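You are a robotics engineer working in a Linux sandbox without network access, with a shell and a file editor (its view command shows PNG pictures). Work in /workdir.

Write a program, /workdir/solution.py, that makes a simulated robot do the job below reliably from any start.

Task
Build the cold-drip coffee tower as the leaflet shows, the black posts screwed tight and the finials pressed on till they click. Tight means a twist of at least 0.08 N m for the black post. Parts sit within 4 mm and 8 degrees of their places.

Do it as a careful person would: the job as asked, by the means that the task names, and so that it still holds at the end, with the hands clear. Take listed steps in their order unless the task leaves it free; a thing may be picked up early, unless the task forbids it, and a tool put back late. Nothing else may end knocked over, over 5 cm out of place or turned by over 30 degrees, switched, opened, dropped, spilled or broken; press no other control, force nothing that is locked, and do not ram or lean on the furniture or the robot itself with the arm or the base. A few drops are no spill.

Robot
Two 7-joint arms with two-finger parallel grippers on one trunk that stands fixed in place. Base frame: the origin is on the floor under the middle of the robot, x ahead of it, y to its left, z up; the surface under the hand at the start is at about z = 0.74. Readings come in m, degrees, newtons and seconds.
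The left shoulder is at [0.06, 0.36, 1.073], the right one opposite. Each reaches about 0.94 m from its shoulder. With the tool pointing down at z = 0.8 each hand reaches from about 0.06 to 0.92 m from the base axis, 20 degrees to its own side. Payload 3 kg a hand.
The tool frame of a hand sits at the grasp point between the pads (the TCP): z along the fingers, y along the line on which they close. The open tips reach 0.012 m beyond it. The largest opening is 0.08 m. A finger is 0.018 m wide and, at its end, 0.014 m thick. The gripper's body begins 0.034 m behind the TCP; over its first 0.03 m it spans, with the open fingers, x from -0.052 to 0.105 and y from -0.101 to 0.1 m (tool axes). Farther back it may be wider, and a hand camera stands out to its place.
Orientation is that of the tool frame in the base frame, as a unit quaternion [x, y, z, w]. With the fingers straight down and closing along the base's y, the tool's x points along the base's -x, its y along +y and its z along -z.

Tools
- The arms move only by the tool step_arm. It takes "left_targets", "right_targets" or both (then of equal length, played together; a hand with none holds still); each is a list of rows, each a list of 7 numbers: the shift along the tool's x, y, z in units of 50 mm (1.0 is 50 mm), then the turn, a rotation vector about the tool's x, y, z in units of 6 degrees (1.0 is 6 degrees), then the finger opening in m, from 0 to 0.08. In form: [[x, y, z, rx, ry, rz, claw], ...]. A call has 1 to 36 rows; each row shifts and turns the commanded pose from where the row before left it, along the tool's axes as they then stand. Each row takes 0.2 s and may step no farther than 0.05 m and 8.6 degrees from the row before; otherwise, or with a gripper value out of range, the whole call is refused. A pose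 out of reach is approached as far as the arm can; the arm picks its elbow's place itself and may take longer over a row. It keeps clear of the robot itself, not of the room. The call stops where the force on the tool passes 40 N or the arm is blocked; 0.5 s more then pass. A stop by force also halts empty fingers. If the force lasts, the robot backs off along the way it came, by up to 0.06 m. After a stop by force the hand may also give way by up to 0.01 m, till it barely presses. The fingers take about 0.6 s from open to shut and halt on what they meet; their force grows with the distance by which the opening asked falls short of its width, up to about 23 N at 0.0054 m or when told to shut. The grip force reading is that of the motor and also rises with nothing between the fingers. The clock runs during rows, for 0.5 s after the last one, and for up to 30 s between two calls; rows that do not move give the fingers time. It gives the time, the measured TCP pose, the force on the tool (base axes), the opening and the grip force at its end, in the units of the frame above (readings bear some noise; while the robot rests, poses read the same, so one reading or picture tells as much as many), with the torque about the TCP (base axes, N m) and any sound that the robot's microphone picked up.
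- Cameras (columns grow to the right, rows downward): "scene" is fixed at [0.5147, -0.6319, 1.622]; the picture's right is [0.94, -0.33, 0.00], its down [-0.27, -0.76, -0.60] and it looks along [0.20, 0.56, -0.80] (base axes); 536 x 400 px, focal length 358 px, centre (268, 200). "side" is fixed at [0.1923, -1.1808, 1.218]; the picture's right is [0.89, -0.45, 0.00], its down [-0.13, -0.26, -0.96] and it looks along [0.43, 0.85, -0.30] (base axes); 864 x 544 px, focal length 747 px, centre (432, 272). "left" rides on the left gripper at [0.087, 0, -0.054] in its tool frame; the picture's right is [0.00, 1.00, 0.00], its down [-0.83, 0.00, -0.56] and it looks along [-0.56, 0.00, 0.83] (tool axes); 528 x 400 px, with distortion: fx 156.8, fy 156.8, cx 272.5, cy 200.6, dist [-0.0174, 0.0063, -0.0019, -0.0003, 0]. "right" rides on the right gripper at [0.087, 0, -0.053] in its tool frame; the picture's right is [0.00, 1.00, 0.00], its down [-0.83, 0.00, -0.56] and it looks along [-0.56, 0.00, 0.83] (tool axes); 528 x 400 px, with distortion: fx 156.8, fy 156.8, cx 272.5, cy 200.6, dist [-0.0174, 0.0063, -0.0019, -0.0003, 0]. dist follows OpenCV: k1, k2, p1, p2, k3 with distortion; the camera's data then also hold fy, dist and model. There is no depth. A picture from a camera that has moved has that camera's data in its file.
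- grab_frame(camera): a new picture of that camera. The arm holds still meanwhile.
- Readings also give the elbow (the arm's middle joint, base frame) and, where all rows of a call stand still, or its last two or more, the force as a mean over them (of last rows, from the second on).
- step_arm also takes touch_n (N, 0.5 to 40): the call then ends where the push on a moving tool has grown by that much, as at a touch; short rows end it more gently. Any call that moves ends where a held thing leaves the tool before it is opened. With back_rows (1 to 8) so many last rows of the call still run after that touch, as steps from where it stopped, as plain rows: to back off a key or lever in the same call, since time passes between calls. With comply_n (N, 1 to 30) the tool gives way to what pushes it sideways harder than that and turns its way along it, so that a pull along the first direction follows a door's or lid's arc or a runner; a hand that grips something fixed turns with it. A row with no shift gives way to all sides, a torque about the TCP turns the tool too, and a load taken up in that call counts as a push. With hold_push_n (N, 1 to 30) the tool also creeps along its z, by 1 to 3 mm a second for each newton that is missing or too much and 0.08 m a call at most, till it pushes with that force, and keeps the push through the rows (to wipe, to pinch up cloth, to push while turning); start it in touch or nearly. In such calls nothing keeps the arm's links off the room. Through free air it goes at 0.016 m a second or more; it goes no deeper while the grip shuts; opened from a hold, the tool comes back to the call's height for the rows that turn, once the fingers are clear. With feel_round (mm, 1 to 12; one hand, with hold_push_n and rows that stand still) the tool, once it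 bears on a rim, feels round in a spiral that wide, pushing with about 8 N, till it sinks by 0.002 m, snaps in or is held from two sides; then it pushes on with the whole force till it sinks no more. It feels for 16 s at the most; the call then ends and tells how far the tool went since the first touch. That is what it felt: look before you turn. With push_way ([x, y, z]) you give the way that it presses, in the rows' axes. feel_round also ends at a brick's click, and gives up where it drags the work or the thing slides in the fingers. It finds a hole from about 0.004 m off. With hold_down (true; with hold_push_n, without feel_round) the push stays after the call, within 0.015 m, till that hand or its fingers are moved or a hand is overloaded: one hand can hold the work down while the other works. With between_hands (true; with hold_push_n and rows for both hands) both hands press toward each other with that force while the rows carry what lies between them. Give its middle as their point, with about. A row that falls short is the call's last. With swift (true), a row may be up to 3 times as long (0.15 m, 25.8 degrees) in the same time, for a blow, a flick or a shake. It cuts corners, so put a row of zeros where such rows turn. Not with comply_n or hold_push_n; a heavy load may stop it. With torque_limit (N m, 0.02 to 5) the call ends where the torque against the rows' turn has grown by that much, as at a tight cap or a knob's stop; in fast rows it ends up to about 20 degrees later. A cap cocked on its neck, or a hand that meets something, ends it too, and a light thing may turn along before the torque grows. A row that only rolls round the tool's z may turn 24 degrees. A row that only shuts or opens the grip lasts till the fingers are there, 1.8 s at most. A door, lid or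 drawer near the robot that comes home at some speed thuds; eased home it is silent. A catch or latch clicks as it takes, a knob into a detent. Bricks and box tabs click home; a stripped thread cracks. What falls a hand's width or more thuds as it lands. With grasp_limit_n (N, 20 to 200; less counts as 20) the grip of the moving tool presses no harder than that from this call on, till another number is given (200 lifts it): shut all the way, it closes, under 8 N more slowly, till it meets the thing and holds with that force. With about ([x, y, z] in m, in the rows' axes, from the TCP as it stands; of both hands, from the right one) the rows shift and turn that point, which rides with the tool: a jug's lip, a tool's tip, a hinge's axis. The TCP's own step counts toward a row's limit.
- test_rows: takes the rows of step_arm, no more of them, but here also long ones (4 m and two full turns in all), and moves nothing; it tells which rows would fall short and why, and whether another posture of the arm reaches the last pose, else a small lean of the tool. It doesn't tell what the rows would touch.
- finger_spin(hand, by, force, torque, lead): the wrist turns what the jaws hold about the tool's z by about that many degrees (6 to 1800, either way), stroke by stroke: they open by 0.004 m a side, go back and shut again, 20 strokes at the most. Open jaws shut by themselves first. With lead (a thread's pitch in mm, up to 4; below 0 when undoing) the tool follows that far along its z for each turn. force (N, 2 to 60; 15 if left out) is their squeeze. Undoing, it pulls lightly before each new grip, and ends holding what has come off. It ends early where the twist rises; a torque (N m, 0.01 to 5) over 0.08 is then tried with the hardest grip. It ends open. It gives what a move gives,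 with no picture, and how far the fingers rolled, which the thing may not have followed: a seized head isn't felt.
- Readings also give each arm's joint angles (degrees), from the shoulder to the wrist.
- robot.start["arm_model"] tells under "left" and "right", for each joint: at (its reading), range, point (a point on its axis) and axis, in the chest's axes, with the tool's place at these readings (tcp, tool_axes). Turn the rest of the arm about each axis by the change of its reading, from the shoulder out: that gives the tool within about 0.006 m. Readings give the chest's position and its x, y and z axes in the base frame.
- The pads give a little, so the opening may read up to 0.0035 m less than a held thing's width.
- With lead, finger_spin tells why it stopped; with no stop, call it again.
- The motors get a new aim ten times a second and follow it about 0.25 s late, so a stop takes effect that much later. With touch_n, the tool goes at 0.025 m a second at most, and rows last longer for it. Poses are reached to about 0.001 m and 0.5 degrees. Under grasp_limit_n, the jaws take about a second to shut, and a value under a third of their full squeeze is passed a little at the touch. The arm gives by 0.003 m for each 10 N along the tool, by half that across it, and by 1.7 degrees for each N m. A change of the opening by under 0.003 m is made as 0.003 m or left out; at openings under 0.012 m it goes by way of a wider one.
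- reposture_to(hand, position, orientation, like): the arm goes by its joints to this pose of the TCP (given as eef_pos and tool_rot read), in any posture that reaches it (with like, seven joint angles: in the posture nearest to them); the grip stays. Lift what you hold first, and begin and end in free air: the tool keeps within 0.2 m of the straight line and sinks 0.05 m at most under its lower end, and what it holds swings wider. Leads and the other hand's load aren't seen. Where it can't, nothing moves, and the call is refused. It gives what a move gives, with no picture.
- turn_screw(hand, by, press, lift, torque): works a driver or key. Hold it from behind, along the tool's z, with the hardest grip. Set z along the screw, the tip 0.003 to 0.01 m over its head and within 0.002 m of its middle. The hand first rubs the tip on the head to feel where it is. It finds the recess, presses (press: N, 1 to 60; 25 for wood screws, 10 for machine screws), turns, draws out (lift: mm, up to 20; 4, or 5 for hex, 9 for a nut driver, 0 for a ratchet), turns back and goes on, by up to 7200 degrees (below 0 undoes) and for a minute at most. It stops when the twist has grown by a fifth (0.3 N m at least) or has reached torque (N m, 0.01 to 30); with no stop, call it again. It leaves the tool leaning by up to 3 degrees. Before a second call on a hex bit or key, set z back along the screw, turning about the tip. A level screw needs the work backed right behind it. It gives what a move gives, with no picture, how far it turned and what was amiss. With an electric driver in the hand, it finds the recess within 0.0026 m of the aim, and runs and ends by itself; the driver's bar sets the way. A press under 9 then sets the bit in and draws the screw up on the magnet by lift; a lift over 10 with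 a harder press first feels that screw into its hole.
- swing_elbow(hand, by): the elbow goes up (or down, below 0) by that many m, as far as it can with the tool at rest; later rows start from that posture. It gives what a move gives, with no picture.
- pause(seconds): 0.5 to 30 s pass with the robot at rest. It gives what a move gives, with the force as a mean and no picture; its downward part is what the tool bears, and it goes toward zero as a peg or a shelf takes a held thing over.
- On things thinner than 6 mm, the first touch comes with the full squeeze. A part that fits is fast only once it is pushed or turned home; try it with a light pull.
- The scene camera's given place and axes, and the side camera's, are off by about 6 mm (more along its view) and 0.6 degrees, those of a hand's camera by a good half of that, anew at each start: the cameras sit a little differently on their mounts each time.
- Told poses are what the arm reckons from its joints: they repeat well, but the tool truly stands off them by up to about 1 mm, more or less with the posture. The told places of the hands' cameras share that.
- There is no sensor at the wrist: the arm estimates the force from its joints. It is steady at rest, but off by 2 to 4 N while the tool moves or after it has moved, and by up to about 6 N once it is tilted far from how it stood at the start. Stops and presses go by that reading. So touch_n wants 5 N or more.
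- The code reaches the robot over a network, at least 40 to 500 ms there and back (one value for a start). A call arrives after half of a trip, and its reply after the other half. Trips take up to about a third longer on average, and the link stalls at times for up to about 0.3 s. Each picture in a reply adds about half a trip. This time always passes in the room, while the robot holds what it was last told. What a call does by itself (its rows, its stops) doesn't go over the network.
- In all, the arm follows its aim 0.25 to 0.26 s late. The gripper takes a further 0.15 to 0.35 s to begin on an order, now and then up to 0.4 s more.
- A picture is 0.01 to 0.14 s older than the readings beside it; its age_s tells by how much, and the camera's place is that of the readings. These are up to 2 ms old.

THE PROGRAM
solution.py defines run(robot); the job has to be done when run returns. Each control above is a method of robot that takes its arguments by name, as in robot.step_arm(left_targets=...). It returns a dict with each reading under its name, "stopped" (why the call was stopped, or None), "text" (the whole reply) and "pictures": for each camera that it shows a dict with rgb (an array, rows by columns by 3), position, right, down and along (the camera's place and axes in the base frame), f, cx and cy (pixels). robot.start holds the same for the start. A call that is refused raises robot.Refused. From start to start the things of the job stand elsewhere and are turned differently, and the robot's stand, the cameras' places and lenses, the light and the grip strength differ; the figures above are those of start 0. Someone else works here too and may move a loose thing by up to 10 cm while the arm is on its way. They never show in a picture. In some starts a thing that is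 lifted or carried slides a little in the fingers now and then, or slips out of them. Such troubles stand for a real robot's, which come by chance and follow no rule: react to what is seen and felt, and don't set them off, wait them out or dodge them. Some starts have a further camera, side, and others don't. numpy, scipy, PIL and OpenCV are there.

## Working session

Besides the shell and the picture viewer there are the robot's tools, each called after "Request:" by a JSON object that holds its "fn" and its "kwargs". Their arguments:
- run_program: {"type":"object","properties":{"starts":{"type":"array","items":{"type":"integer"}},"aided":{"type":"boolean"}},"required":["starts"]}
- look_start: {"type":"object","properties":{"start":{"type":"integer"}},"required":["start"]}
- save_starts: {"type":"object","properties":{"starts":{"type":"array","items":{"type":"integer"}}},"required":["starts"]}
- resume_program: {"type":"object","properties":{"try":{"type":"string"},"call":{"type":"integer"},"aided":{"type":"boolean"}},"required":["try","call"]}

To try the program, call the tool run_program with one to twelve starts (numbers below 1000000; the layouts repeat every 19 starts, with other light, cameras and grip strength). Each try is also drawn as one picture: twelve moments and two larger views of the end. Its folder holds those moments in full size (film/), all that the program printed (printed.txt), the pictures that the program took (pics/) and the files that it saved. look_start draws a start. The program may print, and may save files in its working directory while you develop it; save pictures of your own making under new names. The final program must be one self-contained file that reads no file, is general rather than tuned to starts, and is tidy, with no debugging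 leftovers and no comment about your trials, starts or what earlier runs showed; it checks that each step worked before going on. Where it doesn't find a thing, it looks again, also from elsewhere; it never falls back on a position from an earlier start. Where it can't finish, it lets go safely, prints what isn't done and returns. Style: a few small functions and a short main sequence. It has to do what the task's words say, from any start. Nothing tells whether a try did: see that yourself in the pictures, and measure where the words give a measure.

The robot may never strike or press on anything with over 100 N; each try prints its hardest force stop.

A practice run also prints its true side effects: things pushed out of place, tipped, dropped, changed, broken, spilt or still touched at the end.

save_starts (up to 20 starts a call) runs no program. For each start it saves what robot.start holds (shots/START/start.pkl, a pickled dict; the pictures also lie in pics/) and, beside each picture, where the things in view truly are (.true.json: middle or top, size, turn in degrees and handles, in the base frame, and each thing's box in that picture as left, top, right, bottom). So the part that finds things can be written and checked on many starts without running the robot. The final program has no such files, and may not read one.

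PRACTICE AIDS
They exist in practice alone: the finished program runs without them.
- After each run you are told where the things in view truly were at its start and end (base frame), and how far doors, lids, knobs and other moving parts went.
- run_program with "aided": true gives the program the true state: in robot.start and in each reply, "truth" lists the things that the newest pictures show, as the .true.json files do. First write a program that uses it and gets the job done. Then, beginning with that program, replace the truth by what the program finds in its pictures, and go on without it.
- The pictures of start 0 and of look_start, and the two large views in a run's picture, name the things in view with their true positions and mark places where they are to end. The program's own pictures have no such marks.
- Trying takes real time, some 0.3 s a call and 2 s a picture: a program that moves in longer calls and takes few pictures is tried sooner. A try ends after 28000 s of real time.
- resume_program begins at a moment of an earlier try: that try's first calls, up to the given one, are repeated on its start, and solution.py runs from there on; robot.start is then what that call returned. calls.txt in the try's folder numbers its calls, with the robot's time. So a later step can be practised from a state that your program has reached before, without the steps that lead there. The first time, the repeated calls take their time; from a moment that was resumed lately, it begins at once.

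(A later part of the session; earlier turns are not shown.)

Request:
{"fn": "run_program", "kwargs": {"starts": [19,20,21,22,23,24,25,29,30,31,32,37], "aided": true}}

```text
start 19: the program crashed; ended at 5 s after 3 calls; force stops 0; side effects: none; picture: runs/007_start19/film.png
truly, at the start (base frame, m): tower base middle [0.745, -0.04, 0.756], turned -86.0 degrees; three-armed shelf middle [0.561, 0.148, 0.745], turned 175.0 degrees; three-armed shelf middle [0.799, 0.153, 0.745], turned 72.0 degrees; brass post middle [0.681, 0.351, 0.805], turned -118.0 degrees; brass post middle [0.734, 0.322, 0.805], turned -118.0 degrees; brass post middle [0.787, 0.294, 0.805], turned -118.0 degrees; small carafe middle [0.579, -0.055, 0.784], turned -22.0 degrees; grounds cup middle [0.855, -0.19, 0.77], turned 39.0 degrees; ceramic filter middle [0.691, -0.198, 0.765], turned 110.0 degrees; sprinkler plate middle [0.535, -0.217, 0.747], turned -167.0 degrees; water flask middle [0.787, -0.446, 0.788], turned 136.0 degrees; flask lid middle [0.565, -0.401, 0.748], turned -80.0 degrees; drip needle middle [0.718, -0.327, 0.813], turned -82.0 degrees; black post middle [0.705, 0.397, 0.816], turned -118.0 degrees; brass finial middle [0.783, -0.221, 0.75], turned 131.0 degrees; black post middle [0.758, 0.368, 0.816], turned -118.0 degrees
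truly, at the end (base frame, m): tower base middle [0.745, -0.04, 0.756], turned -86.0 degrees; three-armed shelf middle [0.561, 0.148, 0.745], turned 175.0 degrees; three-armed shelf middle [0.799, 0.153, 0.745], turned 72.0 degrees; brass post middle [0.681, 0.351, 0.805], turned -118.0 degrees; brass post middle [0.734, 0.322, 0.805], turned -118.0 degrees; brass post middle [0.787, 0.294, 0.805], turned -118.0 degrees; small carafe middle [0.579, -0.055, 0.784], turned -22.0 degrees; grounds cup middle [0.855, -0.19, 0.77], turned 39.0 degrees; ceramic filter middle [0.691, -0.198, 0.765], turned 110.0 degrees; sprinkler plate middle [0.535, -0.217, 0.747], turned -167.0 degrees; water flask middle [0.787, -0.446, 0.788], turned 136.0 degrees; flask lid middle [0.565, -0.401, 0.748], turned -80.0 degrees; drip needle middle [0.718, -0.327, 0.813], turned -82.0 degrees; black post middle [0.705, 0.397, 0.816], turned -118.0 degrees; brass finial middle [0.783, -0.221, 0.75], turned 131.0 degrees; black post middle [0.758, 0.368, 0.816], turned -118.0 degrees
Traceback (most recent call last):
  File "solution.py", line 81, in run
    A.go([x,y,1.0],down(),hold=1); pic(A,f'sR{i}')
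                                   ~~~^^^^^^^^^^^^
  File "solution.py", line 72, in pic
    rep=robot.grab_frame(camera=a.side); a.take(rep); c=rep['pictures'][a.side]; c['tool']=(a.p,a.R); c['open']=a.open; c['side']=a.side; c['q']=a.q; c['truth']=rep['truth']; pics[k]=c; add(rep['truth'])
                                         ~~~~~~^^^^^
  File "solution.py", line 12, in take
    s.p=np.array(rep[s.side+'_eef_pos']); s.R=Rot.from_quat(rep[s.side+'_tool_rot']).as_matrix()
                 ~~~^^^^^^^^^^^^^^^^^^^
KeyError: 'right_eef_pos'

start 20: the program crashed; ended at 5 s after 3 calls; force stops 0; side effects: none; picture: runs/007_start20/film.png
truly, at the start (base frame, m): tower base middle [0.759, -0.125, 0.756], turned 29.0 degrees; three-armed shelf middle [0.644, 0.113, 0.745], turned 74.0 degrees; three-armed shelf middle [0.828, 0.079, 0.745], turned 86.0 degrees; brass post middle [0.766, 0.256, 0.805], turned -99.0 degrees; brass post middle [0.825, 0.247, 0.805], turned -99.0 degrees; brass post middle [0.884, 0.237, 0.805], turned -99.0 degrees; small carafe middle [0.579, -0.077, 0.784], turned 75.0 degrees; grounds cup middle [0.674, -0.458, 0.77], turned -27.0 degrees; ceramic filter middle [0.553, -0.285, 0.765], turned -123.0 degrees; sprinkler plate middle [0.892, -0.487, 0.747], turned -96.0 degrees; water flask middle [0.843, -0.312, 0.788], turned 149.0 degrees; flask lid middle [0.564, -0.389, 0.748], turned 28.0 degrees; drip needle middle [0.695, -0.342, 0.813], turned -84.0 degrees; black post middle [0.773, 0.307, 0.816], turned -99.0 degrees; brass finial middle [0.733, -0.278, 0.75], turned -83.0 degrees; black post middle [0.833, 0.298, 0.816], turned -99.0 degrees
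truly, at the end (base frame, m): tower base middle [0.759, -0.125, 0.756], turned 29.0 degrees; three-armed shelf middle [0.644, 0.113, 0.745], turned 74.0 degrees; three-armed shelf middle [0.828, 0.079, 0.745], turned 86.0 degrees; brass post middle [0.766, 0.256, 0.805], turned -99.0 degrees; brass post middle [0.825, 0.247, 0.805], turned -99.0 degrees; brass post middle [0.884, 0.237, 0.805], turned -99.0 degrees; small carafe middle [0.579, -0.077, 0.784], turned 75.0 degrees; grounds cup middle [0.674, -0.458, 0.77], turned -27.0 degrees; ceramic filter middle [0.553, -0.285, 0.765], turned -123.0 degrees; sprinkler plate middle [0.892, -0.487, 0.747], turned -96.0 degrees; water flask middle [0.843, -0.312, 0.788], turned 149.0 degrees; flask lid middle [0.564, -0.389, 0.748], turned 28.0 degrees; drip needle middle [0.695, -0.342, 0.813], turned -84.0 degrees; black post middle [0.773, 0.307, 0.816], turned -99.0 degrees; brass finial middle [0.733, -0.278, 0.75], turned -83.0 degrees; black post middle [0.833, 0.298, 0.816], turned -99.0 degrees
Traceback (most recent call last):
  File "solution.py", line 81, in run
    A.go([x,y,1.0],down(),hold=1); pic(A,f'sR{i}')
                                   ~~~^^^^^^^^^^^^
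  File "solution.py", line 72, in pic
    rep=robot.grab_frame(camera=a.side); a.take(rep); c=rep['pictures'][a.side]; c['tool']=(a.p,a.R); c['open']=a.open; c['side']=a.side; c['q']=a.q; c['truth']=rep['truth']; pics[k]=c; add(rep['truth'])
                                         ~~~~~~^^^^^
  File "solution.py", line 12, in take
    s.p=np.array(rep[s.side+'_eef_pos']); s.R=Rot.from_quat(rep[s.side+'_tool_rot']).as_matrix()
                 ~~~^^^^^^^^^^^^^^^^^^^
KeyError: 'right_eef_pos'

start 21: the program crashed; ended at 5 s after 3 calls; force stops 0; side effects: none; picture: runs/007_start21/film.png
truly, at the start (base frame, m): tower base middle [0.681, -0.029, 0.756], turned 7.0 degrees; three-armed shelf middle [0.622, 0.247, 0.745], turned 5.0 degrees; three-armed shelf middle [0.854, 0.198, 0.745], turned -155.0 degrees; brass post middle [0.597, 0.356, 0.805], turned -69.0 degrees; brass post middle [0.653, 0.377, 0.805], turned -69.0 degrees; brass post middle [0.71, 0.398, 0.805], turned -69.0 degrees; small carafe middle [0.877, -0.122, 0.784], turned -141.0 degrees; grounds cup middle [0.887, -0.399, 0.77], turned 128.0 degrees; ceramic filter middle [0.581, 0.129, 0.765], turned -19.0 degrees; sprinkler plate middle [0.718, -0.197, 0.747], turned 131.0 degrees; water flask middle [0.598, -0.393, 0.788], turned -179.0 degrees; flask lid middle [0.889, -0.287, 0.748], turned -73.0 degrees; drip needle middle [0.757, -0.297, 0.813], turned -122.0 degrees; black post middle [0.579, 0.405, 0.816], turned -69.0 degrees; brass finial middle [0.656, -0.282, 0.75], turned -140.0 degrees; black post middle [0.635, 0.426, 0.816], turned -69.0 degrees
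truly, at the end (base frame, m): tower base middle [0.681, -0.029, 0.756], turned 7.0 degrees; three-armed shelf middle [0.622, 0.247, 0.745], turned 5.0 degrees; three-armed shelf middle [0.854, 0.198, 0.745], turned -155.0 degrees; brass post middle [0.597, 0.356, 0.805], turned -69.0 degrees; brass post middle [0.653, 0.377, 0.805], turned -69.0 degrees; brass post middle [0.71, 0.398, 0.805], turned -69.0 degrees; small carafe middle [0.877, -0.122, 0.784], turned -141.0 degrees; grounds cup middle [0.887, -0.399, 0.77], turned 128.0 degrees; ceramic filter middle [0.581, 0.129, 0.765], turned -19.0 degrees; sprinkler plate middle [0.718, -0.197, 0.747], turned 131.0 degrees; water flask middle [0.598, -0.393, 0.788], turned -179.0 degrees; flask lid middle [0.889, -0.287, 0.748], turned -73.0 degrees; drip needle middle [0.757, -0.297, 0.813], turned -122.0 degrees; black post middle [0.579, 0.405, 0.816], turned -69.0 degrees; brass finial middle [0.656, -0.282, 0.75], turned -140.0 degrees; black post middle [0.635, 0.426, 0.816], turned -69.0 degrees
Traceback (most recent call last):
  File "solution.py", line 81, in run
    A.go([x,y,1.0],down(),hold=1); pic(A,f'sR{i}')
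                                   ~~~^^^^^^^^^^^^
  File "solution.py", line 72, in pic
    rep=robot.grab_frame(camera=a.side); a.take(rep); c=rep['pictures'][a.side]; c['tool']=(a.p,a.R); c['open']=a.open; c['side']=a.side; c['q']=a.q; c['truth']=rep['truth']; pics[k]=c; add(rep['truth'])
                                         ~~~~~~^^^^^
  File "solution.py", line 12, in take
    s.p=np.array(rep[s.side+'_eef_pos']); s.R=Rot.from_quat(rep[s.side+'_tool_rot']).as_matrix()
                 ~~~^^^^^^^^^^^^^^^^^^^
KeyError: 'right_eef_pos'

start 22: the program crashed; ended at 5 s after 3 calls; force stops 0; side effects: none; picture: runs/007_start22/film.png
truly, at the start (base frame, m): tower base middle [0.717, 0.055, 0.756], turned 170.0 degrees; three-armed shelf middle [0.523, 0.068, 0.745], turned 96.0 degrees; three-armed shelf middle [0.59, 0.255, 0.745], turned -107.0 degrees; brass post middle [0.665, 0.386, 0.805], turned -64.0 degrees; brass post middle [0.719, 0.413, 0.805], turned -64.0 degrees; brass post middle [0.773, 0.439, 0.805], turned -64.0 degrees; small carafe middle [0.823, -0.281, 0.784], turned -131.0 degrees; grounds cup middle [0.511, -0.344, 0.77], turned 122.0 degrees; ceramic filter middle [0.516, -0.176, 0.765], turned -87.0 degrees; sprinkler plate middle [0.738, -0.123, 0.747], turned -168.0 degrees; water flask middle [0.769, -0.426, 0.788], turned 147.0 degrees; flask lid middle [0.633, -0.353, 0.748], turned 120.0 degrees; drip needle middle [0.66, -0.233, 0.813], turned -86.0 degrees; black post middle [0.642, 0.433, 0.816], turned -64.0 degrees; brass finial middle [0.547, -0.272, 0.75], turned -154.0 degrees; black post middle [0.696, 0.459, 0.816], turned -64.0 degrees
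truly, at the end (base frame, m): tower base middle [0.717, 0.055, 0.756], turned 170.0 degrees; three-armed shelf middle [0.523, 0.068, 0.745], turned 96.0 degrees; three-armed shelf middle [0.59, 0.255, 0.745], turned -107.0 degrees; brass post middle [0.665, 0.386, 0.805], turned -64.0 degrees; brass post middle [0.719, 0.413, 0.805], turned -64.0 degrees; brass post middle [0.773, 0.439, 0.805], turned -64.0 degrees; small carafe middle [0.823, -0.281, 0.784], turned -131.0 degrees; grounds cup middle [0.511, -0.344, 0.77], turned 122.0 degrees; ceramic filter middle [0.516, -0.176, 0.765], turned -87.0 degrees; sprinkler plate middle [0.738, -0.123, 0.747], turned -168.0 degrees; water flask middle [0.769, -0.426, 0.788], turned 147.0 degrees; flask lid middle [0.633, -0.353, 0.748], turned 120.0 degrees; drip needle middle [0.66, -0.233, 0.813], turned -86.0 degrees; black post middle [0.642, 0.433, 0.816], turned -64.0 degrees; brass finial middle [0.547, -0.272, 0.75], turned -154.0 degrees; black post middle [0.696, 0.459, 0.816], turned -64.0 degrees
Traceback (most recent call last):
  File "solution.py", line 81, in run
    A.go([x,y,1.0],down(),hold=1); pic(A,f'sR{i}')
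                                   ~~~^^^^^^^^^^^^
  File "solution.py", line 72, in pic
    rep=robot.grab_frame(camera=a.side); a.take(rep); c=rep['pictures'][a.side]; c['tool']=(a.p,a.R); c['open']=a.open; c['side']=a.side; c['q']=a.q; c['truth']=rep['truth']; pics[k]=c; add(rep['truth'])
                                         ~~~~~~^^^^^
  File "solution.py", line 12, in take
    s.p=np.array(rep[s.side+'_eef_pos']); s.R=Rot.from_quat(rep[s.side+'_tool_rot']).as_matrix()
                 ~~~^^^^^^^^^^^^^^^^^^^
KeyError: 'right_eef_pos'

start 23: the program crashed; ended at 4 s after 3 calls; force stops 0; side effects: none; picture: runs/007_start23/film.png
truly, at the start (base frame, m): tower base middle [0.729, -0.042, 0.756], turned -102.0 degrees; three-armed shelf middle [0.521, -0.008, 0.745], turned -164.0 degrees; three-armed shelf middle [0.739, 0.161, 0.745], turned 65.0 degrees; brass post middle [0.566, 0.305, 0.805], turned -62.0 degrees; brass post middle [0.619, 0.333, 0.805], turned -62.0 degrees; brass post middle [0.672, 0.362, 0.805], turned -62.0 degrees; small carafe middle [0.799, -0.205, 0.784], turned -167.0 degrees; grounds cup middle [0.804, -0.371, 0.77], turned -47.0 degrees; ceramic filter middle [0.504, -0.159, 0.765], turned 90.0 degrees; sprinkler plate middle [0.466, -0.415, 0.747], turned 35.0 degrees; water flask middle [0.603, -0.2, 0.788], turned 94.0 degrees; flask lid middle [0.623, -0.398, 0.748], turned 95.0 degrees; drip needle middle [0.667, -0.309, 0.813], turned -79.0 degrees; black post middle [0.542, 0.351, 0.816], turned -62.0 degrees; brass finial middle [0.494, -0.276, 0.75], turned -97.0 degrees; black post middle [0.595, 0.379, 0.816], turned -62.0 degrees
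truly, at the end (base frame, m): tower base middle [0.729, -0.042, 0.756], turned -102.0 degrees; three-armed shelf middle [0.521, -0.008, 0.745], turned -164.0 degrees; three-armed shelf middle [0.739, 0.161, 0.745], turned 65.0 degrees; brass post middle [0.566, 0.305, 0.805], turned -62.0 degrees; brass post middle [0.619, 0.333, 0.805], turned -62.0 degrees; brass post middle [0.672, 0.362, 0.805], turned -62.0 degrees; small carafe middle [0.799, -0.205, 0.784], turned -167.0 degrees; grounds cup middle [0.804, -0.371, 0.77], turned -47.0 degrees; ceramic filter middle [0.504, -0.159, 0.765], turned 90.0 degrees; sprinkler plate middle [0.466, -0.415, 0.747], turned 35.0 degrees; water flask middle [0.603, -0.2, 0.788], turned 94.0 degrees; flask lid middle [0.623, -0.398, 0.748], turned 95.0 degrees; drip needle middle [0.667, -0.309, 0.813], turned -79.0 degrees; black post middle [0.542, 0.351, 0.816], turned -62.0 degrees; brass finial middle [0.494, -0.276, 0.75], turned -97.0 degrees; black post middle [0.595, 0.379, 0.816], turned -62.0 degrees
Traceback (most recent call last):
  File "solution.py", line 81, in run
    A.go([x,y,1.0],down(),hold=1); pic(A,f'sR{i}')
                                   ~~~^^^^^^^^^^^^
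  File "solution.py", line 72, in pic
    rep=robot.grab_frame(camera=a.side); a.take(rep); c=rep['pictures'][a.side]; c['tool']=(a.p,a.R); c['open']=a.open; c['side']=a.side; c['q']=a.q; c['truth']=rep['truth']; pics[k]=c; add(rep['truth'])
                                         ~~~~~~^^^^^
  File "solution.py", line 12, in take
    s.p=np.array(rep[s.side+'_eef_pos']); s.R=Rot.from_quat(rep[s.side+'_tool_rot']).as_matrix()
                 ~~~^^^^^^^^^^^^^^^^^^^
KeyError: 'right_eef_pos'

start 24: the program crashed; ended at 4 s after 3 calls; force stops 0; side effects: none; picture: runs/007_start24/film.png
truly, at the start (base frame, m): tower base middle [0.681, -0.071, 0.756], turned -91.0 degrees; three-armed shelf middle [0.467, 0.164, 0.745], turned 75.0 degrees; three-armed shelf middle [0.751, 0.109, 0.745], turned -95.0 degrees; brass post middle [0.635, 0.232, 0.805], turned -63.0 degrees; brass post middle [0.688, 0.259, 0.805], turned -63.0 degrees; brass post middle [0.742, 0.286, 0.805], turned -63.0 degrees; small carafe middle [0.787, -0.247, 0.784], turned 6.0 degrees; grounds cup middle [0.484, -0.5, 0.77], turned -88.0 degrees; ceramic filter middle [0.502, -0.013, 0.765], turned -50.0 degrees; sprinkler plate middle [0.542, -0.201, 0.747], turned 86.0 degrees; water flask middle [0.713, -0.614, 0.788], turned -175.0 degrees; flask lid middle [0.894, -0.42, 0.748], turned -16.0 degrees; drip needle middle [0.675, -0.355, 0.813], turned -106.0 degrees; black post middle [0.611, 0.278, 0.816], turned -63.0 degrees; brass finial middle [0.441, -0.206, 0.75], turned -102.0 degrees; black post middle [0.665, 0.305, 0.816], turned -63.0 degrees
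truly, at the end (base frame, m): tower base middle [0.681, -0.071, 0.756], turned -91.0 degrees; three-armed shelf middle [0.467, 0.164, 0.745], turned 75.0 degrees; three-armed shelf middle [0.751, 0.109, 0.745], turned -95.0 degrees; brass post middle [0.635, 0.232, 0.805], turned -63.0 degrees; brass post middle [0.688, 0.259, 0.805], turned -63.0 degrees; brass post middle [0.742, 0.286, 0.805], turned -63.0 degrees; small carafe middle [0.787, -0.247, 0.784], turned 6.0 degrees; grounds cup middle [0.484, -0.5, 0.77], turned -88.0 degrees; ceramic filter middle [0.502, -0.013, 0.765], turned -50.0 degrees; sprinkler plate middle [0.542, -0.201, 0.747], turned 86.0 degrees; water flask middle [0.713, -0.614, 0.788], turned -175.0 degrees; flask lid middle [0.894, -0.42, 0.748], turned -16.0 degrees; drip needle middle [0.675, -0.355, 0.813], turned -106.0 degrees; black post middle [0.611, 0.278, 0.816], turned -63.0 degrees; brass finial middle [0.441, -0.206, 0.75], turned -102.0 degrees; black post middle [0.665, 0.305, 0.816], turned -63.0 degrees
Traceback (most recent call last):
  File "solution.py", line 81, in run
    A.go([x,y,1.0],down(),hold=1); pic(A,f'sR{i}')
                                   ~~~^^^^^^^^^^^^
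  File "solution.py", line 72, in pic
    rep=robot.grab_frame(camera=a.side); a.take(rep); c=rep['pictures'][a.side]; c['tool']=(a.p,a.R); c['open']=a.open; c['side']=a.side; c['q']=a.q; c['truth']=rep['truth']; pics[k]=c; add(rep['truth'])
                                         ~~~~~~^^^^^
  File "solution.py", line 12, in take
    s.p=np.array(rep[s.side+'_eef_pos']); s.R=Rot.from_quat(rep[s.side+'_tool_rot']).as_matrix()
                 ~~~^^^^^^^^^^^^^^^^^^^
KeyError: 'right_eef_pos'

start 25: the program crashed; ended at 5 s after 3 calls; force stops 0; side effects: none; picture: runs/007_start25/film.png
truly, at the start (base frame, m): tower base middle [0.786, -0.08, 0.756], turned -92.0 degrees; three-armed shelf middle [0.638, 0.122, 0.745], turned 89.0 degrees; three-armed shelf middle [0.824, 0.108, 0.745], turned -101.0 degrees; brass post middle [0.633, 0.234, 0.805], turned -76.0 degrees; brass post middle [0.692, 0.248, 0.805], turned -76.0 degrees; brass post middle [0.75, 0.263, 0.805], turned -76.0 degrees; small carafe middle [0.889, -0.294, 0.784], turned -150.0 degrees; grounds cup middle [0.568, -0.416, 0.77], turned -67.0 degrees; ceramic filter middle [0.644, -0.22, 0.765], turned 0.0 degrees; sprinkler plate middle [0.582, -0.085, 0.747], turned 49.0 degrees; water flask middle [0.808, -0.421, 0.788], turned 5.0 degrees; flask lid middle [0.694, -0.576, 0.748], turned 57.0 degrees; drip needle middle [0.652, -0.34, 0.813], turned -80.0 degrees; black post middle [0.621, 0.284, 0.816], turned -76.0 degrees; brass finial middle [0.696, -0.213, 0.75], turned 138.0 degrees; black post middle [0.679, 0.299, 0.816], turned -76.0 degrees
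truly, at the end (base frame, m): tower base middle [0.786, -0.08, 0.756], turned -92.0 degrees; three-armed shelf middle [0.638, 0.122, 0.745], turned 89.0 degrees; three-armed shelf middle [0.824, 0.108, 0.745], turned -101.0 degrees; brass post middle [0.633, 0.234, 0.805], turned -76.0 degrees; brass post middle [0.692, 0.248, 0.805], turned -76.0 degrees; brass post middle [0.75, 0.263, 0.805], turned -76.0 degrees; small carafe middle [0.889, -0.294, 0.784], turned -150.0 degrees; grounds cup middle [0.568, -0.416, 0.77], turned -67.0 degrees; ceramic filter middle [0.644, -0.22, 0.765], turned 0.0 degrees; sprinkler plate middle [0.582, -0.085, 0.747], turned 49.0 degrees; water flask middle [0.808, -0.421, 0.788], turned 5.0 degrees; flask lid middle [0.694, -0.576, 0.748], turned 57.0 degrees; drip needle middle [0.652, -0.34, 0.813], turned -80.0 degrees; black post middle [0.621, 0.284, 0.816], turned -76.0 degrees; brass finial middle [0.696, -0.213, 0.75], turned 138.0 degrees; black post middle [0.679, 0.299, 0.816], turned -76.0 degrees
Traceback (most recent call last):
  File "solution.py", line 81, in run
    A.go([x,y,1.0],down(),hold=1); pic(A,f'sR{i}')
                                   ~~~^^^^^^^^^^^^
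  File "solution.py", line 72, in pic
    rep=robot.grab_frame(camera=a.side); a.take(rep); c=rep['pictures'][a.side]; c['tool']=(a.p,a.R); c['open']=a.open; c['side']=a.side; c['q']=a.q; c['truth']=rep['truth']; pics[k]=c; add(rep['truth'])
                                         ~~~~~~^^^^^
  File "solution.py", line 12, in take
    s.p=np.array(rep[s.side+'_eef_pos']); s.R=Rot.from_quat(rep[s.side+'_tool_rot']).as_matrix()
                 ~~~^^^^^^^^^^^^^^^^^^^
KeyError: 'right_eef_pos'

start 29: the program crashed; ended at 5 s after 3 calls; force stops 0; side effects: none; picture: runs/007_start29/film.png
truly, at the start (base frame, m): tower base middle [0.75, -0.047, 0.756], turned -85.0 degrees; three-armed shelf middle [0.654, 0.177, 0.745], turned 111.0 degrees; three-armed shelf middle [0.833, 0.164, 0.745], turned -15.0 degrees; brass post middle [0.669, 0.312, 0.805], turned -58.0 degrees; brass post middle [0.72, 0.344, 0.805], turned -58.0 degrees; brass post middle [0.77, 0.376, 0.805], turned -58.0 degrees; small carafe middle [0.589, -0.099, 0.784], turned 112.0 degrees; grounds cup middle [0.906, -0.375, 0.77], turned -132.0 degrees; ceramic filter middle [0.891, -0.034, 0.765], turned 138.0 degrees; sprinkler plate middle [0.859, -0.254, 0.747], turned -120.0 degrees; water flask middle [0.748, -0.546, 0.788], turned 168.0 degrees; flask lid middle [0.644, -0.307, 0.748], turned 180.0 degrees; drip needle middle [0.637, -0.199, 0.813], turned -109.0 degrees; black post middle [0.641, 0.356, 0.816], turned -58.0 degrees; brass finial middle [0.681, -0.431, 0.75], turned 86.0 degrees; black post middle [0.692, 0.388, 0.816], turned -58.0 degrees
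truly, at the end (base frame, m): tower base middle [0.75, -0.047, 0.756], turned -85.0 degrees; three-armed shelf middle [0.654, 0.177, 0.745], turned 111.0 degrees; three-armed shelf middle [0.833, 0.164, 0.745], turned -15.0 degrees; brass post middle [0.669, 0.312, 0.805], turned -58.0 degrees; brass post middle [0.72, 0.344, 0.805], turned -58.0 degrees; brass post middle [0.77, 0.376, 0.805], turned -58.0 degrees; small carafe middle [0.589, -0.099, 0.784], turned 112.0 degrees; grounds cup middle [0.906, -0.375, 0.77], turned -132.0 degrees; ceramic filter middle [0.891, -0.034, 0.765], turned 138.0 degrees; sprinkler plate middle [0.859, -0.254, 0.747], turned -120.0 degrees; water flask middle [0.748, -0.546, 0.788], turned 168.0 degrees; flask lid middle [0.644, -0.307, 0.748], turned 180.0 degrees; drip needle middle [0.637, -0.199, 0.813], turned -109.0 degrees; black post middle [0.641, 0.356, 0.816], turned -58.0 degrees; brass finial middle [0.681, -0.431, 0.75], turned 86.0 degrees; black post middle [0.692, 0.388, 0.816], turned -58.0 degrees
Traceback (most recent call last):
  File "solution.py", line 81, in run
    A.go([x,y,1.0],down(),hold=1); pic(A,f'sR{i}')
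                                   ~~~^^^^^^^^^^^^
  File "solution.py", line 72, in pic
    rep=robot.grab_frame(camera=a.side); a.take(rep); c=rep['pictures'][a.side]; c['tool']=(a.p,a.R); c['open']=a.open; c['side']=a.side; c['q']=a.q; c['truth']=rep['truth']; pics[k]=c; add(rep['truth'])
                                         ~~~~~~^^^^^
  File "solution.py", line 12, in take
    s.p=np.array(rep[s.side+'_eef_pos']); s.R=Rot.from_quat(rep[s.side+'_tool_rot']).as_matrix()
                 ~~~^^^^^^^^^^^^^^^^^^^
KeyError: 'right_eef_pos'

start 30: the program crashed; ended at 5 s after 3 calls; force stops 0; side effects: none; picture: runs/007_start30/film.png
truly, at the start (base frame, m): tower base middle [0.775, -0.2, 0.756], turned 152.0 degrees; three-armed shelf middle [0.575, 0.075, 0.745], turned -100.0 degrees; three-armed shelf middle [0.787, 0.069, 0.745], turned -124.0 degrees; brass post middle [0.662, 0.205, 0.805], turned -78.0 degrees; brass post middle [0.721, 0.217, 0.805], turned -78.0 degrees; brass post middle [0.78, 0.23, 0.805], turned -78.0 degrees; small carafe middle [0.908, -0.421, 0.784], turned -157.0 degrees; grounds cup middle [0.59, -0.16, 0.77], turned -98.0 degrees; ceramic filter middle [0.618, -0.275, 0.765], turned -97.0 degrees; sprinkler plate middle [0.542, -0.297, 0.747], turned 3.0 degrees; water flask middle [0.887, -0.593, 0.788], turned 122.0 degrees; flask lid middle [0.556, -0.456, 0.748], turned 32.0 degrees; drip needle middle [0.794, -0.399, 0.813], turned -109.0 degrees; black post middle [0.652, 0.256, 0.816], turned -78.0 degrees; brass finial middle [0.616, -0.067, 0.75], turned -98.0 degrees; black post middle [0.711, 0.268, 0.816], turned -78.0 degrees
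truly, at the end (base frame, m): tower base middle [0.775, -0.2, 0.756], turned 152.0 degrees; three-armed shelf middle [0.575, 0.075, 0.745], turned -100.0 degrees; three-armed shelf middle [0.787, 0.069, 0.745], turned -124.0 degrees; brass post middle [0.662, 0.205, 0.805], turned -78.0 degrees; brass post middle [0.721, 0.217, 0.805], turned -78.0 degrees; brass post middle [0.78, 0.23, 0.805], turned -78.0 degrees; small carafe middle [0.908, -0.421, 0.784], turned -157.0 degrees; grounds cup middle [0.59, -0.16, 0.77], turned -98.0 degrees; ceramic filter middle [0.618, -0.275, 0.765], turned -97.0 degrees; sprinkler plate middle [0.542, -0.297, 0.747], turned 3.0 degrees; water flask middle [0.887, -0.593, 0.788], turned 122.0 degrees; flask lid middle [0.556, -0.456, 0.748], turned 32.0 degrees; drip needle middle [0.794, -0.399, 0.813], turned -109.0 degrees; black post middle [0.652, 0.256, 0.816], turned -78.0 degrees; brass finial middle [0.616, -0.067, 0.75], turned -98.0 degrees; black post middle [0.711, 0.268, 0.816], turned -78.0 degrees
Traceback (most recent call last):
  File "solution.py", line 81, in run
    A.go([x,y,1.0],down(),hold=1); pic(A,f'sR{i}')
                                   ~~~^^^^^^^^^^^^
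  File "solution.py", line 72, in pic
    rep=robot.grab_frame(camera=a.side); a.take(rep); c=rep['pictures'][a.side]; c['tool']=(a.p,a.R); c['open']=a.open; c['side']=a.side; c['q']=a.q; c['truth']=rep['truth']; pics[k]=c; add(rep['truth'])
                                         ~~~~~~^^^^^
  File "solution.py", line 12, in take
    s.p=np.array(rep[s.side+'_eef_pos']); s.R=Rot.from_quat(rep[s.side+'_tool_rot']).as_matrix()
                 ~~~^^^^^^^^^^^^^^^^^^^
KeyError: 'right_eef_pos'

start 31: the program crashed; ended at 5 s after 3 calls; force stops 0; side effects: none; picture: runs/007_start31/film.png
truly, at the start (base frame, m): tower base middle [0.667, 0.052, 0.756], turned -84.0 degrees; three-armed shelf middle [0.457, 0.243, 0.745], turned 70.0 degrees; three-armed shelf middle [0.686, 0.246, 0.745], turned -72.0 degrees; brass post middle [0.49, 0.399, 0.805], turned -73.0 degrees; brass post middle [0.547, 0.416, 0.805], turned -73.0 degrees; brass post middle [0.605, 0.433, 0.805], turned -73.0 degrees; small carafe middle [0.733, -0.116, 0.784], turned -41.0 degrees; grounds cup middle [0.704, -0.242, 0.77], turned -178.0 degrees; ceramic filter middle [0.61, -0.29, 0.765], turned 142.0 degrees; sprinkler plate middle [0.434, -0.15, 0.747], turned 80.0 degrees; water flask middle [0.579, -0.379, 0.788], turned -6.0 degrees; flask lid middle [0.519, -0.136, 0.748], turned 2.0 degrees; drip needle middle [0.602, -0.142, 0.813], turned -87.0 degrees; black post middle [0.475, 0.448, 0.816], turned -73.0 degrees; brass finial middle [0.492, -0.282, 0.75], turned -112.0 degrees; black post middle [0.532, 0.466, 0.816], turned -73.0 degrees
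truly, at the end (base frame, m): tower base middle [0.667, 0.052, 0.756], turned -84.0 degrees; three-armed shelf middle [0.457, 0.243, 0.745], turned 70.0 degrees; three-armed shelf middle [0.686, 0.246, 0.745], turned -72.0 degrees; brass post middle [0.49, 0.399, 0.805], turned -73.0 degrees; brass post middle [0.547, 0.416, 0.805], turned -73.0 degrees; brass post middle [0.605, 0.433, 0.805], turned -73.0 degrees; small carafe middle [0.733, -0.116, 0.784], turned -41.0 degrees; grounds cup middle [0.704, -0.242, 0.77], turned -178.0 degrees; ceramic filter middle [0.61, -0.29, 0.765], turned 142.0 degrees; sprinkler plate middle [0.434, -0.15, 0.747], turned 80.0 degrees; water flask middle [0.579, -0.379, 0.788], turned -6.0 degrees; flask lid middle [0.519, -0.136, 0.748], turned 2.0 degrees; drip needle middle [0.602, -0.142, 0.813], turned -87.0 degrees; black post middle [0.475, 0.448, 0.816], turned -73.0 degrees; brass finial middle [0.492, -0.282, 0.75], turned -112.0 degrees; black post middle [0.532, 0.466, 0.816], turned -73.0 degrees
Traceback (most recent call last):
  File "solution.py", line 81, in run
    A.go([x,y,1.0],down(),hold=1); pic(A,f'sR{i}')
                                   ~~~^^^^^^^^^^^^
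  File "solution.py", line 72, in pic
    rep=robot.grab_frame(camera=a.side); a.take(rep); c=rep['pictures'][a.side]; c['tool']=(a.p,a.R); c['open']=a.open; c['side']=a.side; c['q']=a.q; c['truth']=rep['truth']; pics[k]=c; add(rep['truth'])
                                         ~~~~~~^^^^^
  File "solution.py", line 12, in take
    s.p=np.array(rep[s.side+'_eef_pos']); s.R=Rot.from_quat(rep[s.side+'_tool_rot']).as_matrix()
                 ~~~^^^^^^^^^^^^^^^^^^^
KeyError: 'right_eef_pos'

start 32: the program crashed; ended at 4 s after 3 calls; force stops 0; side effects: none; picture: runs/007_start32/film.png
truly, at the start (base frame, m): tower base middle [0.68, 0.002, 0.756], turned -100.0 degrees; three-armed shelf middle [0.442, 0.109, 0.745], turned 74.0 degrees; three-armed shelf middle [0.739, 0.223, 0.745], turned 131.0 degrees; brass post middle [0.516, 0.407, 0.805], turned -108.0 degrees; brass post middle [0.573, 0.388, 0.805], turned -108.0 degrees; brass post middle [0.63, 0.369, 0.805], turned -108.0 degrees; small carafe middle [0.67, -0.17, 0.784], turned -101.0 degrees; grounds cup middle [0.5, -0.412, 0.77], turned -77.0 degrees; ceramic filter middle [0.509, -0.073, 0.765], turned -44.0 degrees; sprinkler plate middle [0.81, -0.315, 0.747], turned -179.0 degrees; water flask middle [0.518, -0.299, 0.788], turned 163.0 degrees; flask lid middle [0.715, -0.359, 0.748], turned 86.0 degrees; drip needle middle [0.519, -0.183, 0.813], turned -71.0 degrees; black post middle [0.533, 0.456, 0.816], turned -108.0 degrees; brass finial middle [0.604, 0.169, 0.75], turned 20.0 degrees; black post middle [0.59, 0.437, 0.816], turned -108.0 degrees
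truly, at the end (base frame, m): tower base middle [0.68, 0.002, 0.756], turned -100.0 degrees; three-armed shelf middle [0.442, 0.109, 0.745], turned 74.0 degrees; three-armed shelf middle [0.739, 0.223, 0.745], turned 131.0 degrees; brass post middle [0.516, 0.407, 0.805], turned -108.0 degrees; brass post middle [0.573, 0.388, 0.805], turned -108.0 degrees; brass post middle [0.63, 0.369, 0.805], turned -108.0 degrees; small carafe middle [0.67, -0.17, 0.784], turned -101.0 degrees; grounds cup middle [0.5, -0.412, 0.77], turned -77.0 degrees; ceramic filter middle [0.509, -0.073, 0.765], turned -44.0 degrees; sprinkler plate middle [0.81, -0.315, 0.747], turned -179.0 degrees; water flask middle [0.518, -0.299, 0.788], turned 163.0 degrees; flask lid middle [0.715, -0.359, 0.748], turned 86.0 degrees; drip needle middle [0.519, -0.183, 0.813], turned -71.0 degrees; black post middle [0.533, 0.456, 0.816], turned -108.0 degrees; brass finial middle [0.604, 0.169, 0.75], turned 20.0 degrees; black post middle [0.59, 0.437, 0.816], turned -108.0 degrees
Traceback (most recent call last):
  File "solution.py", line 81, in run
    A.go([x,y,1.0],down(),hold=1); pic(A,f'sR{i}')
                                   ~~~^^^^^^^^^^^^
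  File "solution.py", line 72, in pic
    rep=robot.grab_frame(camera=a.side); a.take(rep); c=rep['pictures'][a.side]; c['tool']=(a.p,a.R); c['open']=a.open; c['side']=a.side; c['q']=a.q; c['truth']=rep['truth']; pics[k]=c; add(rep['truth'])
                                         ~~~~~~^^^^^
  File "solution.py", line 12, in take
    s.p=np.array(rep[s.side+'_eef_pos']); s.R=Rot.from_quat(rep[s.side+'_tool_rot']).as_matrix()
                 ~~~^^^^^^^^^^^^^^^^^^^
KeyError: 'right_eef_pos'

start 37: the program crashed; ended at 4 s after 3 calls; force stops 0; side effects: none; picture: runs/007_start37/film.png
truly, at the start (base frame, m): tower base middle [0.808, -0.124, 0.756], turned -82.0 degrees; three-armed shelf middle [0.553, 0.315, 0.745], turned 18.0 degrees; three-armed shelf middle [0.637, 0.074, 0.745], turned 155.0 degrees; brass post middle [0.69, 0.266, 0.805], turned -98.0 degrees; brass post middle [0.749, 0.258, 0.805], turned -98.0 degrees; brass post middle [0.809, 0.25, 0.805], turned -98.0 degrees; small carafe middle [0.888, -0.406, 0.784], turned 11.0 degrees; grounds cup middle [0.593, -0.302, 0.77], turned 105.0 degrees; ceramic filter middle [0.55, -0.21, 0.765], turned -128.0 degrees; sprinkler plate middle [0.766, -0.465, 0.747], turned -172.0 degrees; water flask middle [0.556, -0.409, 0.788], turned -144.0 degrees; flask lid middle [0.66, -0.439, 0.748], turned -90.0 degrees; drip needle middle [0.779, -0.307, 0.813], turned -51.0 degrees; black post middle [0.697, 0.317, 0.816], turned -98.0 degrees; brass finial middle [0.637, -0.152, 0.75], turned -8.0 degrees; black post middle [0.756, 0.309, 0.816], turned -98.0 degrees
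truly, at the end (base frame, m): tower base middle [0.808, -0.124, 0.756], turned -82.0 degrees; three-armed shelf middle [0.553, 0.315, 0.745], turned 18.0 degrees; three-armed shelf middle [0.637, 0.074, 0.745], turned 155.0 degrees; brass post middle [0.69, 0.266, 0.805], turned -98.0 degrees; brass post middle [0.749, 0.258, 0.805], turned -98.0 degrees; brass post middle [0.809, 0.25, 0.805], turned -98.0 degrees; small carafe middle [0.888, -0.406, 0.784], turned 11.0 degrees; grounds cup middle [0.593, -0.302, 0.77], turned 105.0 degrees; ceramic filter middle [0.55, -0.21, 0.765], turned -128.0 degrees; sprinkler plate middle [0.766, -0.465, 0.747], turned -172.0 degrees; water flask middle [0.556, -0.409, 0.788], turned -144.0 degrees; flask lid middle [0.66, -0.439, 0.748], turned -90.0 degrees; drip needle middle [0.779, -0.307, 0.813], turned -51.0 degrees; black post middle [0.697, 0.317, 0.816], turned -98.0 degrees; brass finial middle [0.637, -0.152, 0.75], turned -8.0 degrees; black post middle [0.756, 0.309, 0.816], turned -98.0 degrees
Traceback (most recent call last):
  File "solution.py", line 81, in run
    A.go([x,y,1.0],down(),hold=1); pic(A,f'sR{i}')
                                   ~~~^^^^^^^^^^^^
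  File "solution.py", line 72, in pic
    rep=robot.grab_frame(camera=a.side); a.take(rep); c=rep['pictures'][a.side]; c['tool']=(a.p,a.R); c['open']=a.open; c['side']=a.side; c['q']=a.q; c['truth']=rep['truth']; pics[k]=c; add(rep['truth'])
                                         ~~~~~~^^^^^
  File "solution.py", line 12, in take
    s.p=np.array(rep[s.side+'_eef_pos']); s.R=Rot.from_quat(rep[s.side+'_tool_rot']).as_matrix()
                 ~~~^^^^^^^^^^^^^^^^^^^
KeyError: 'right_eef_pos'
```

```bash
cd /workdir; for R in $(ls -d runs/007*); do echo $R $(cat $R/log.txt); done; df -h . | tail -1
```

```text
runs/007_start19
runs/007_start20
runs/007_start21
runs/007_start22
runs/007_start23
runs/007_start24
runs/007_start25
runs/007_start29
runs/007_start30
runs/007_start31
runs/007_start32
runs/007_start37
/dev/vda        252G  1.7G   80G   2% /
```

```bash
cd /workdir; rm -rf runs/007*; sed -i "s/rep=robot.grab_frame(camera=a.side); a.take(rep); c=/rep=robot.grab_frame(camera=a.side); c=/; s/c\['truth'\]=rep\['truth'\]; pics\[k\]=c; add(rep\['truth'\])/c['keys']=list(rep); pics[k]=c; add(rep.get('truth',[]))/" solution.py
```

```text
(no output)
```

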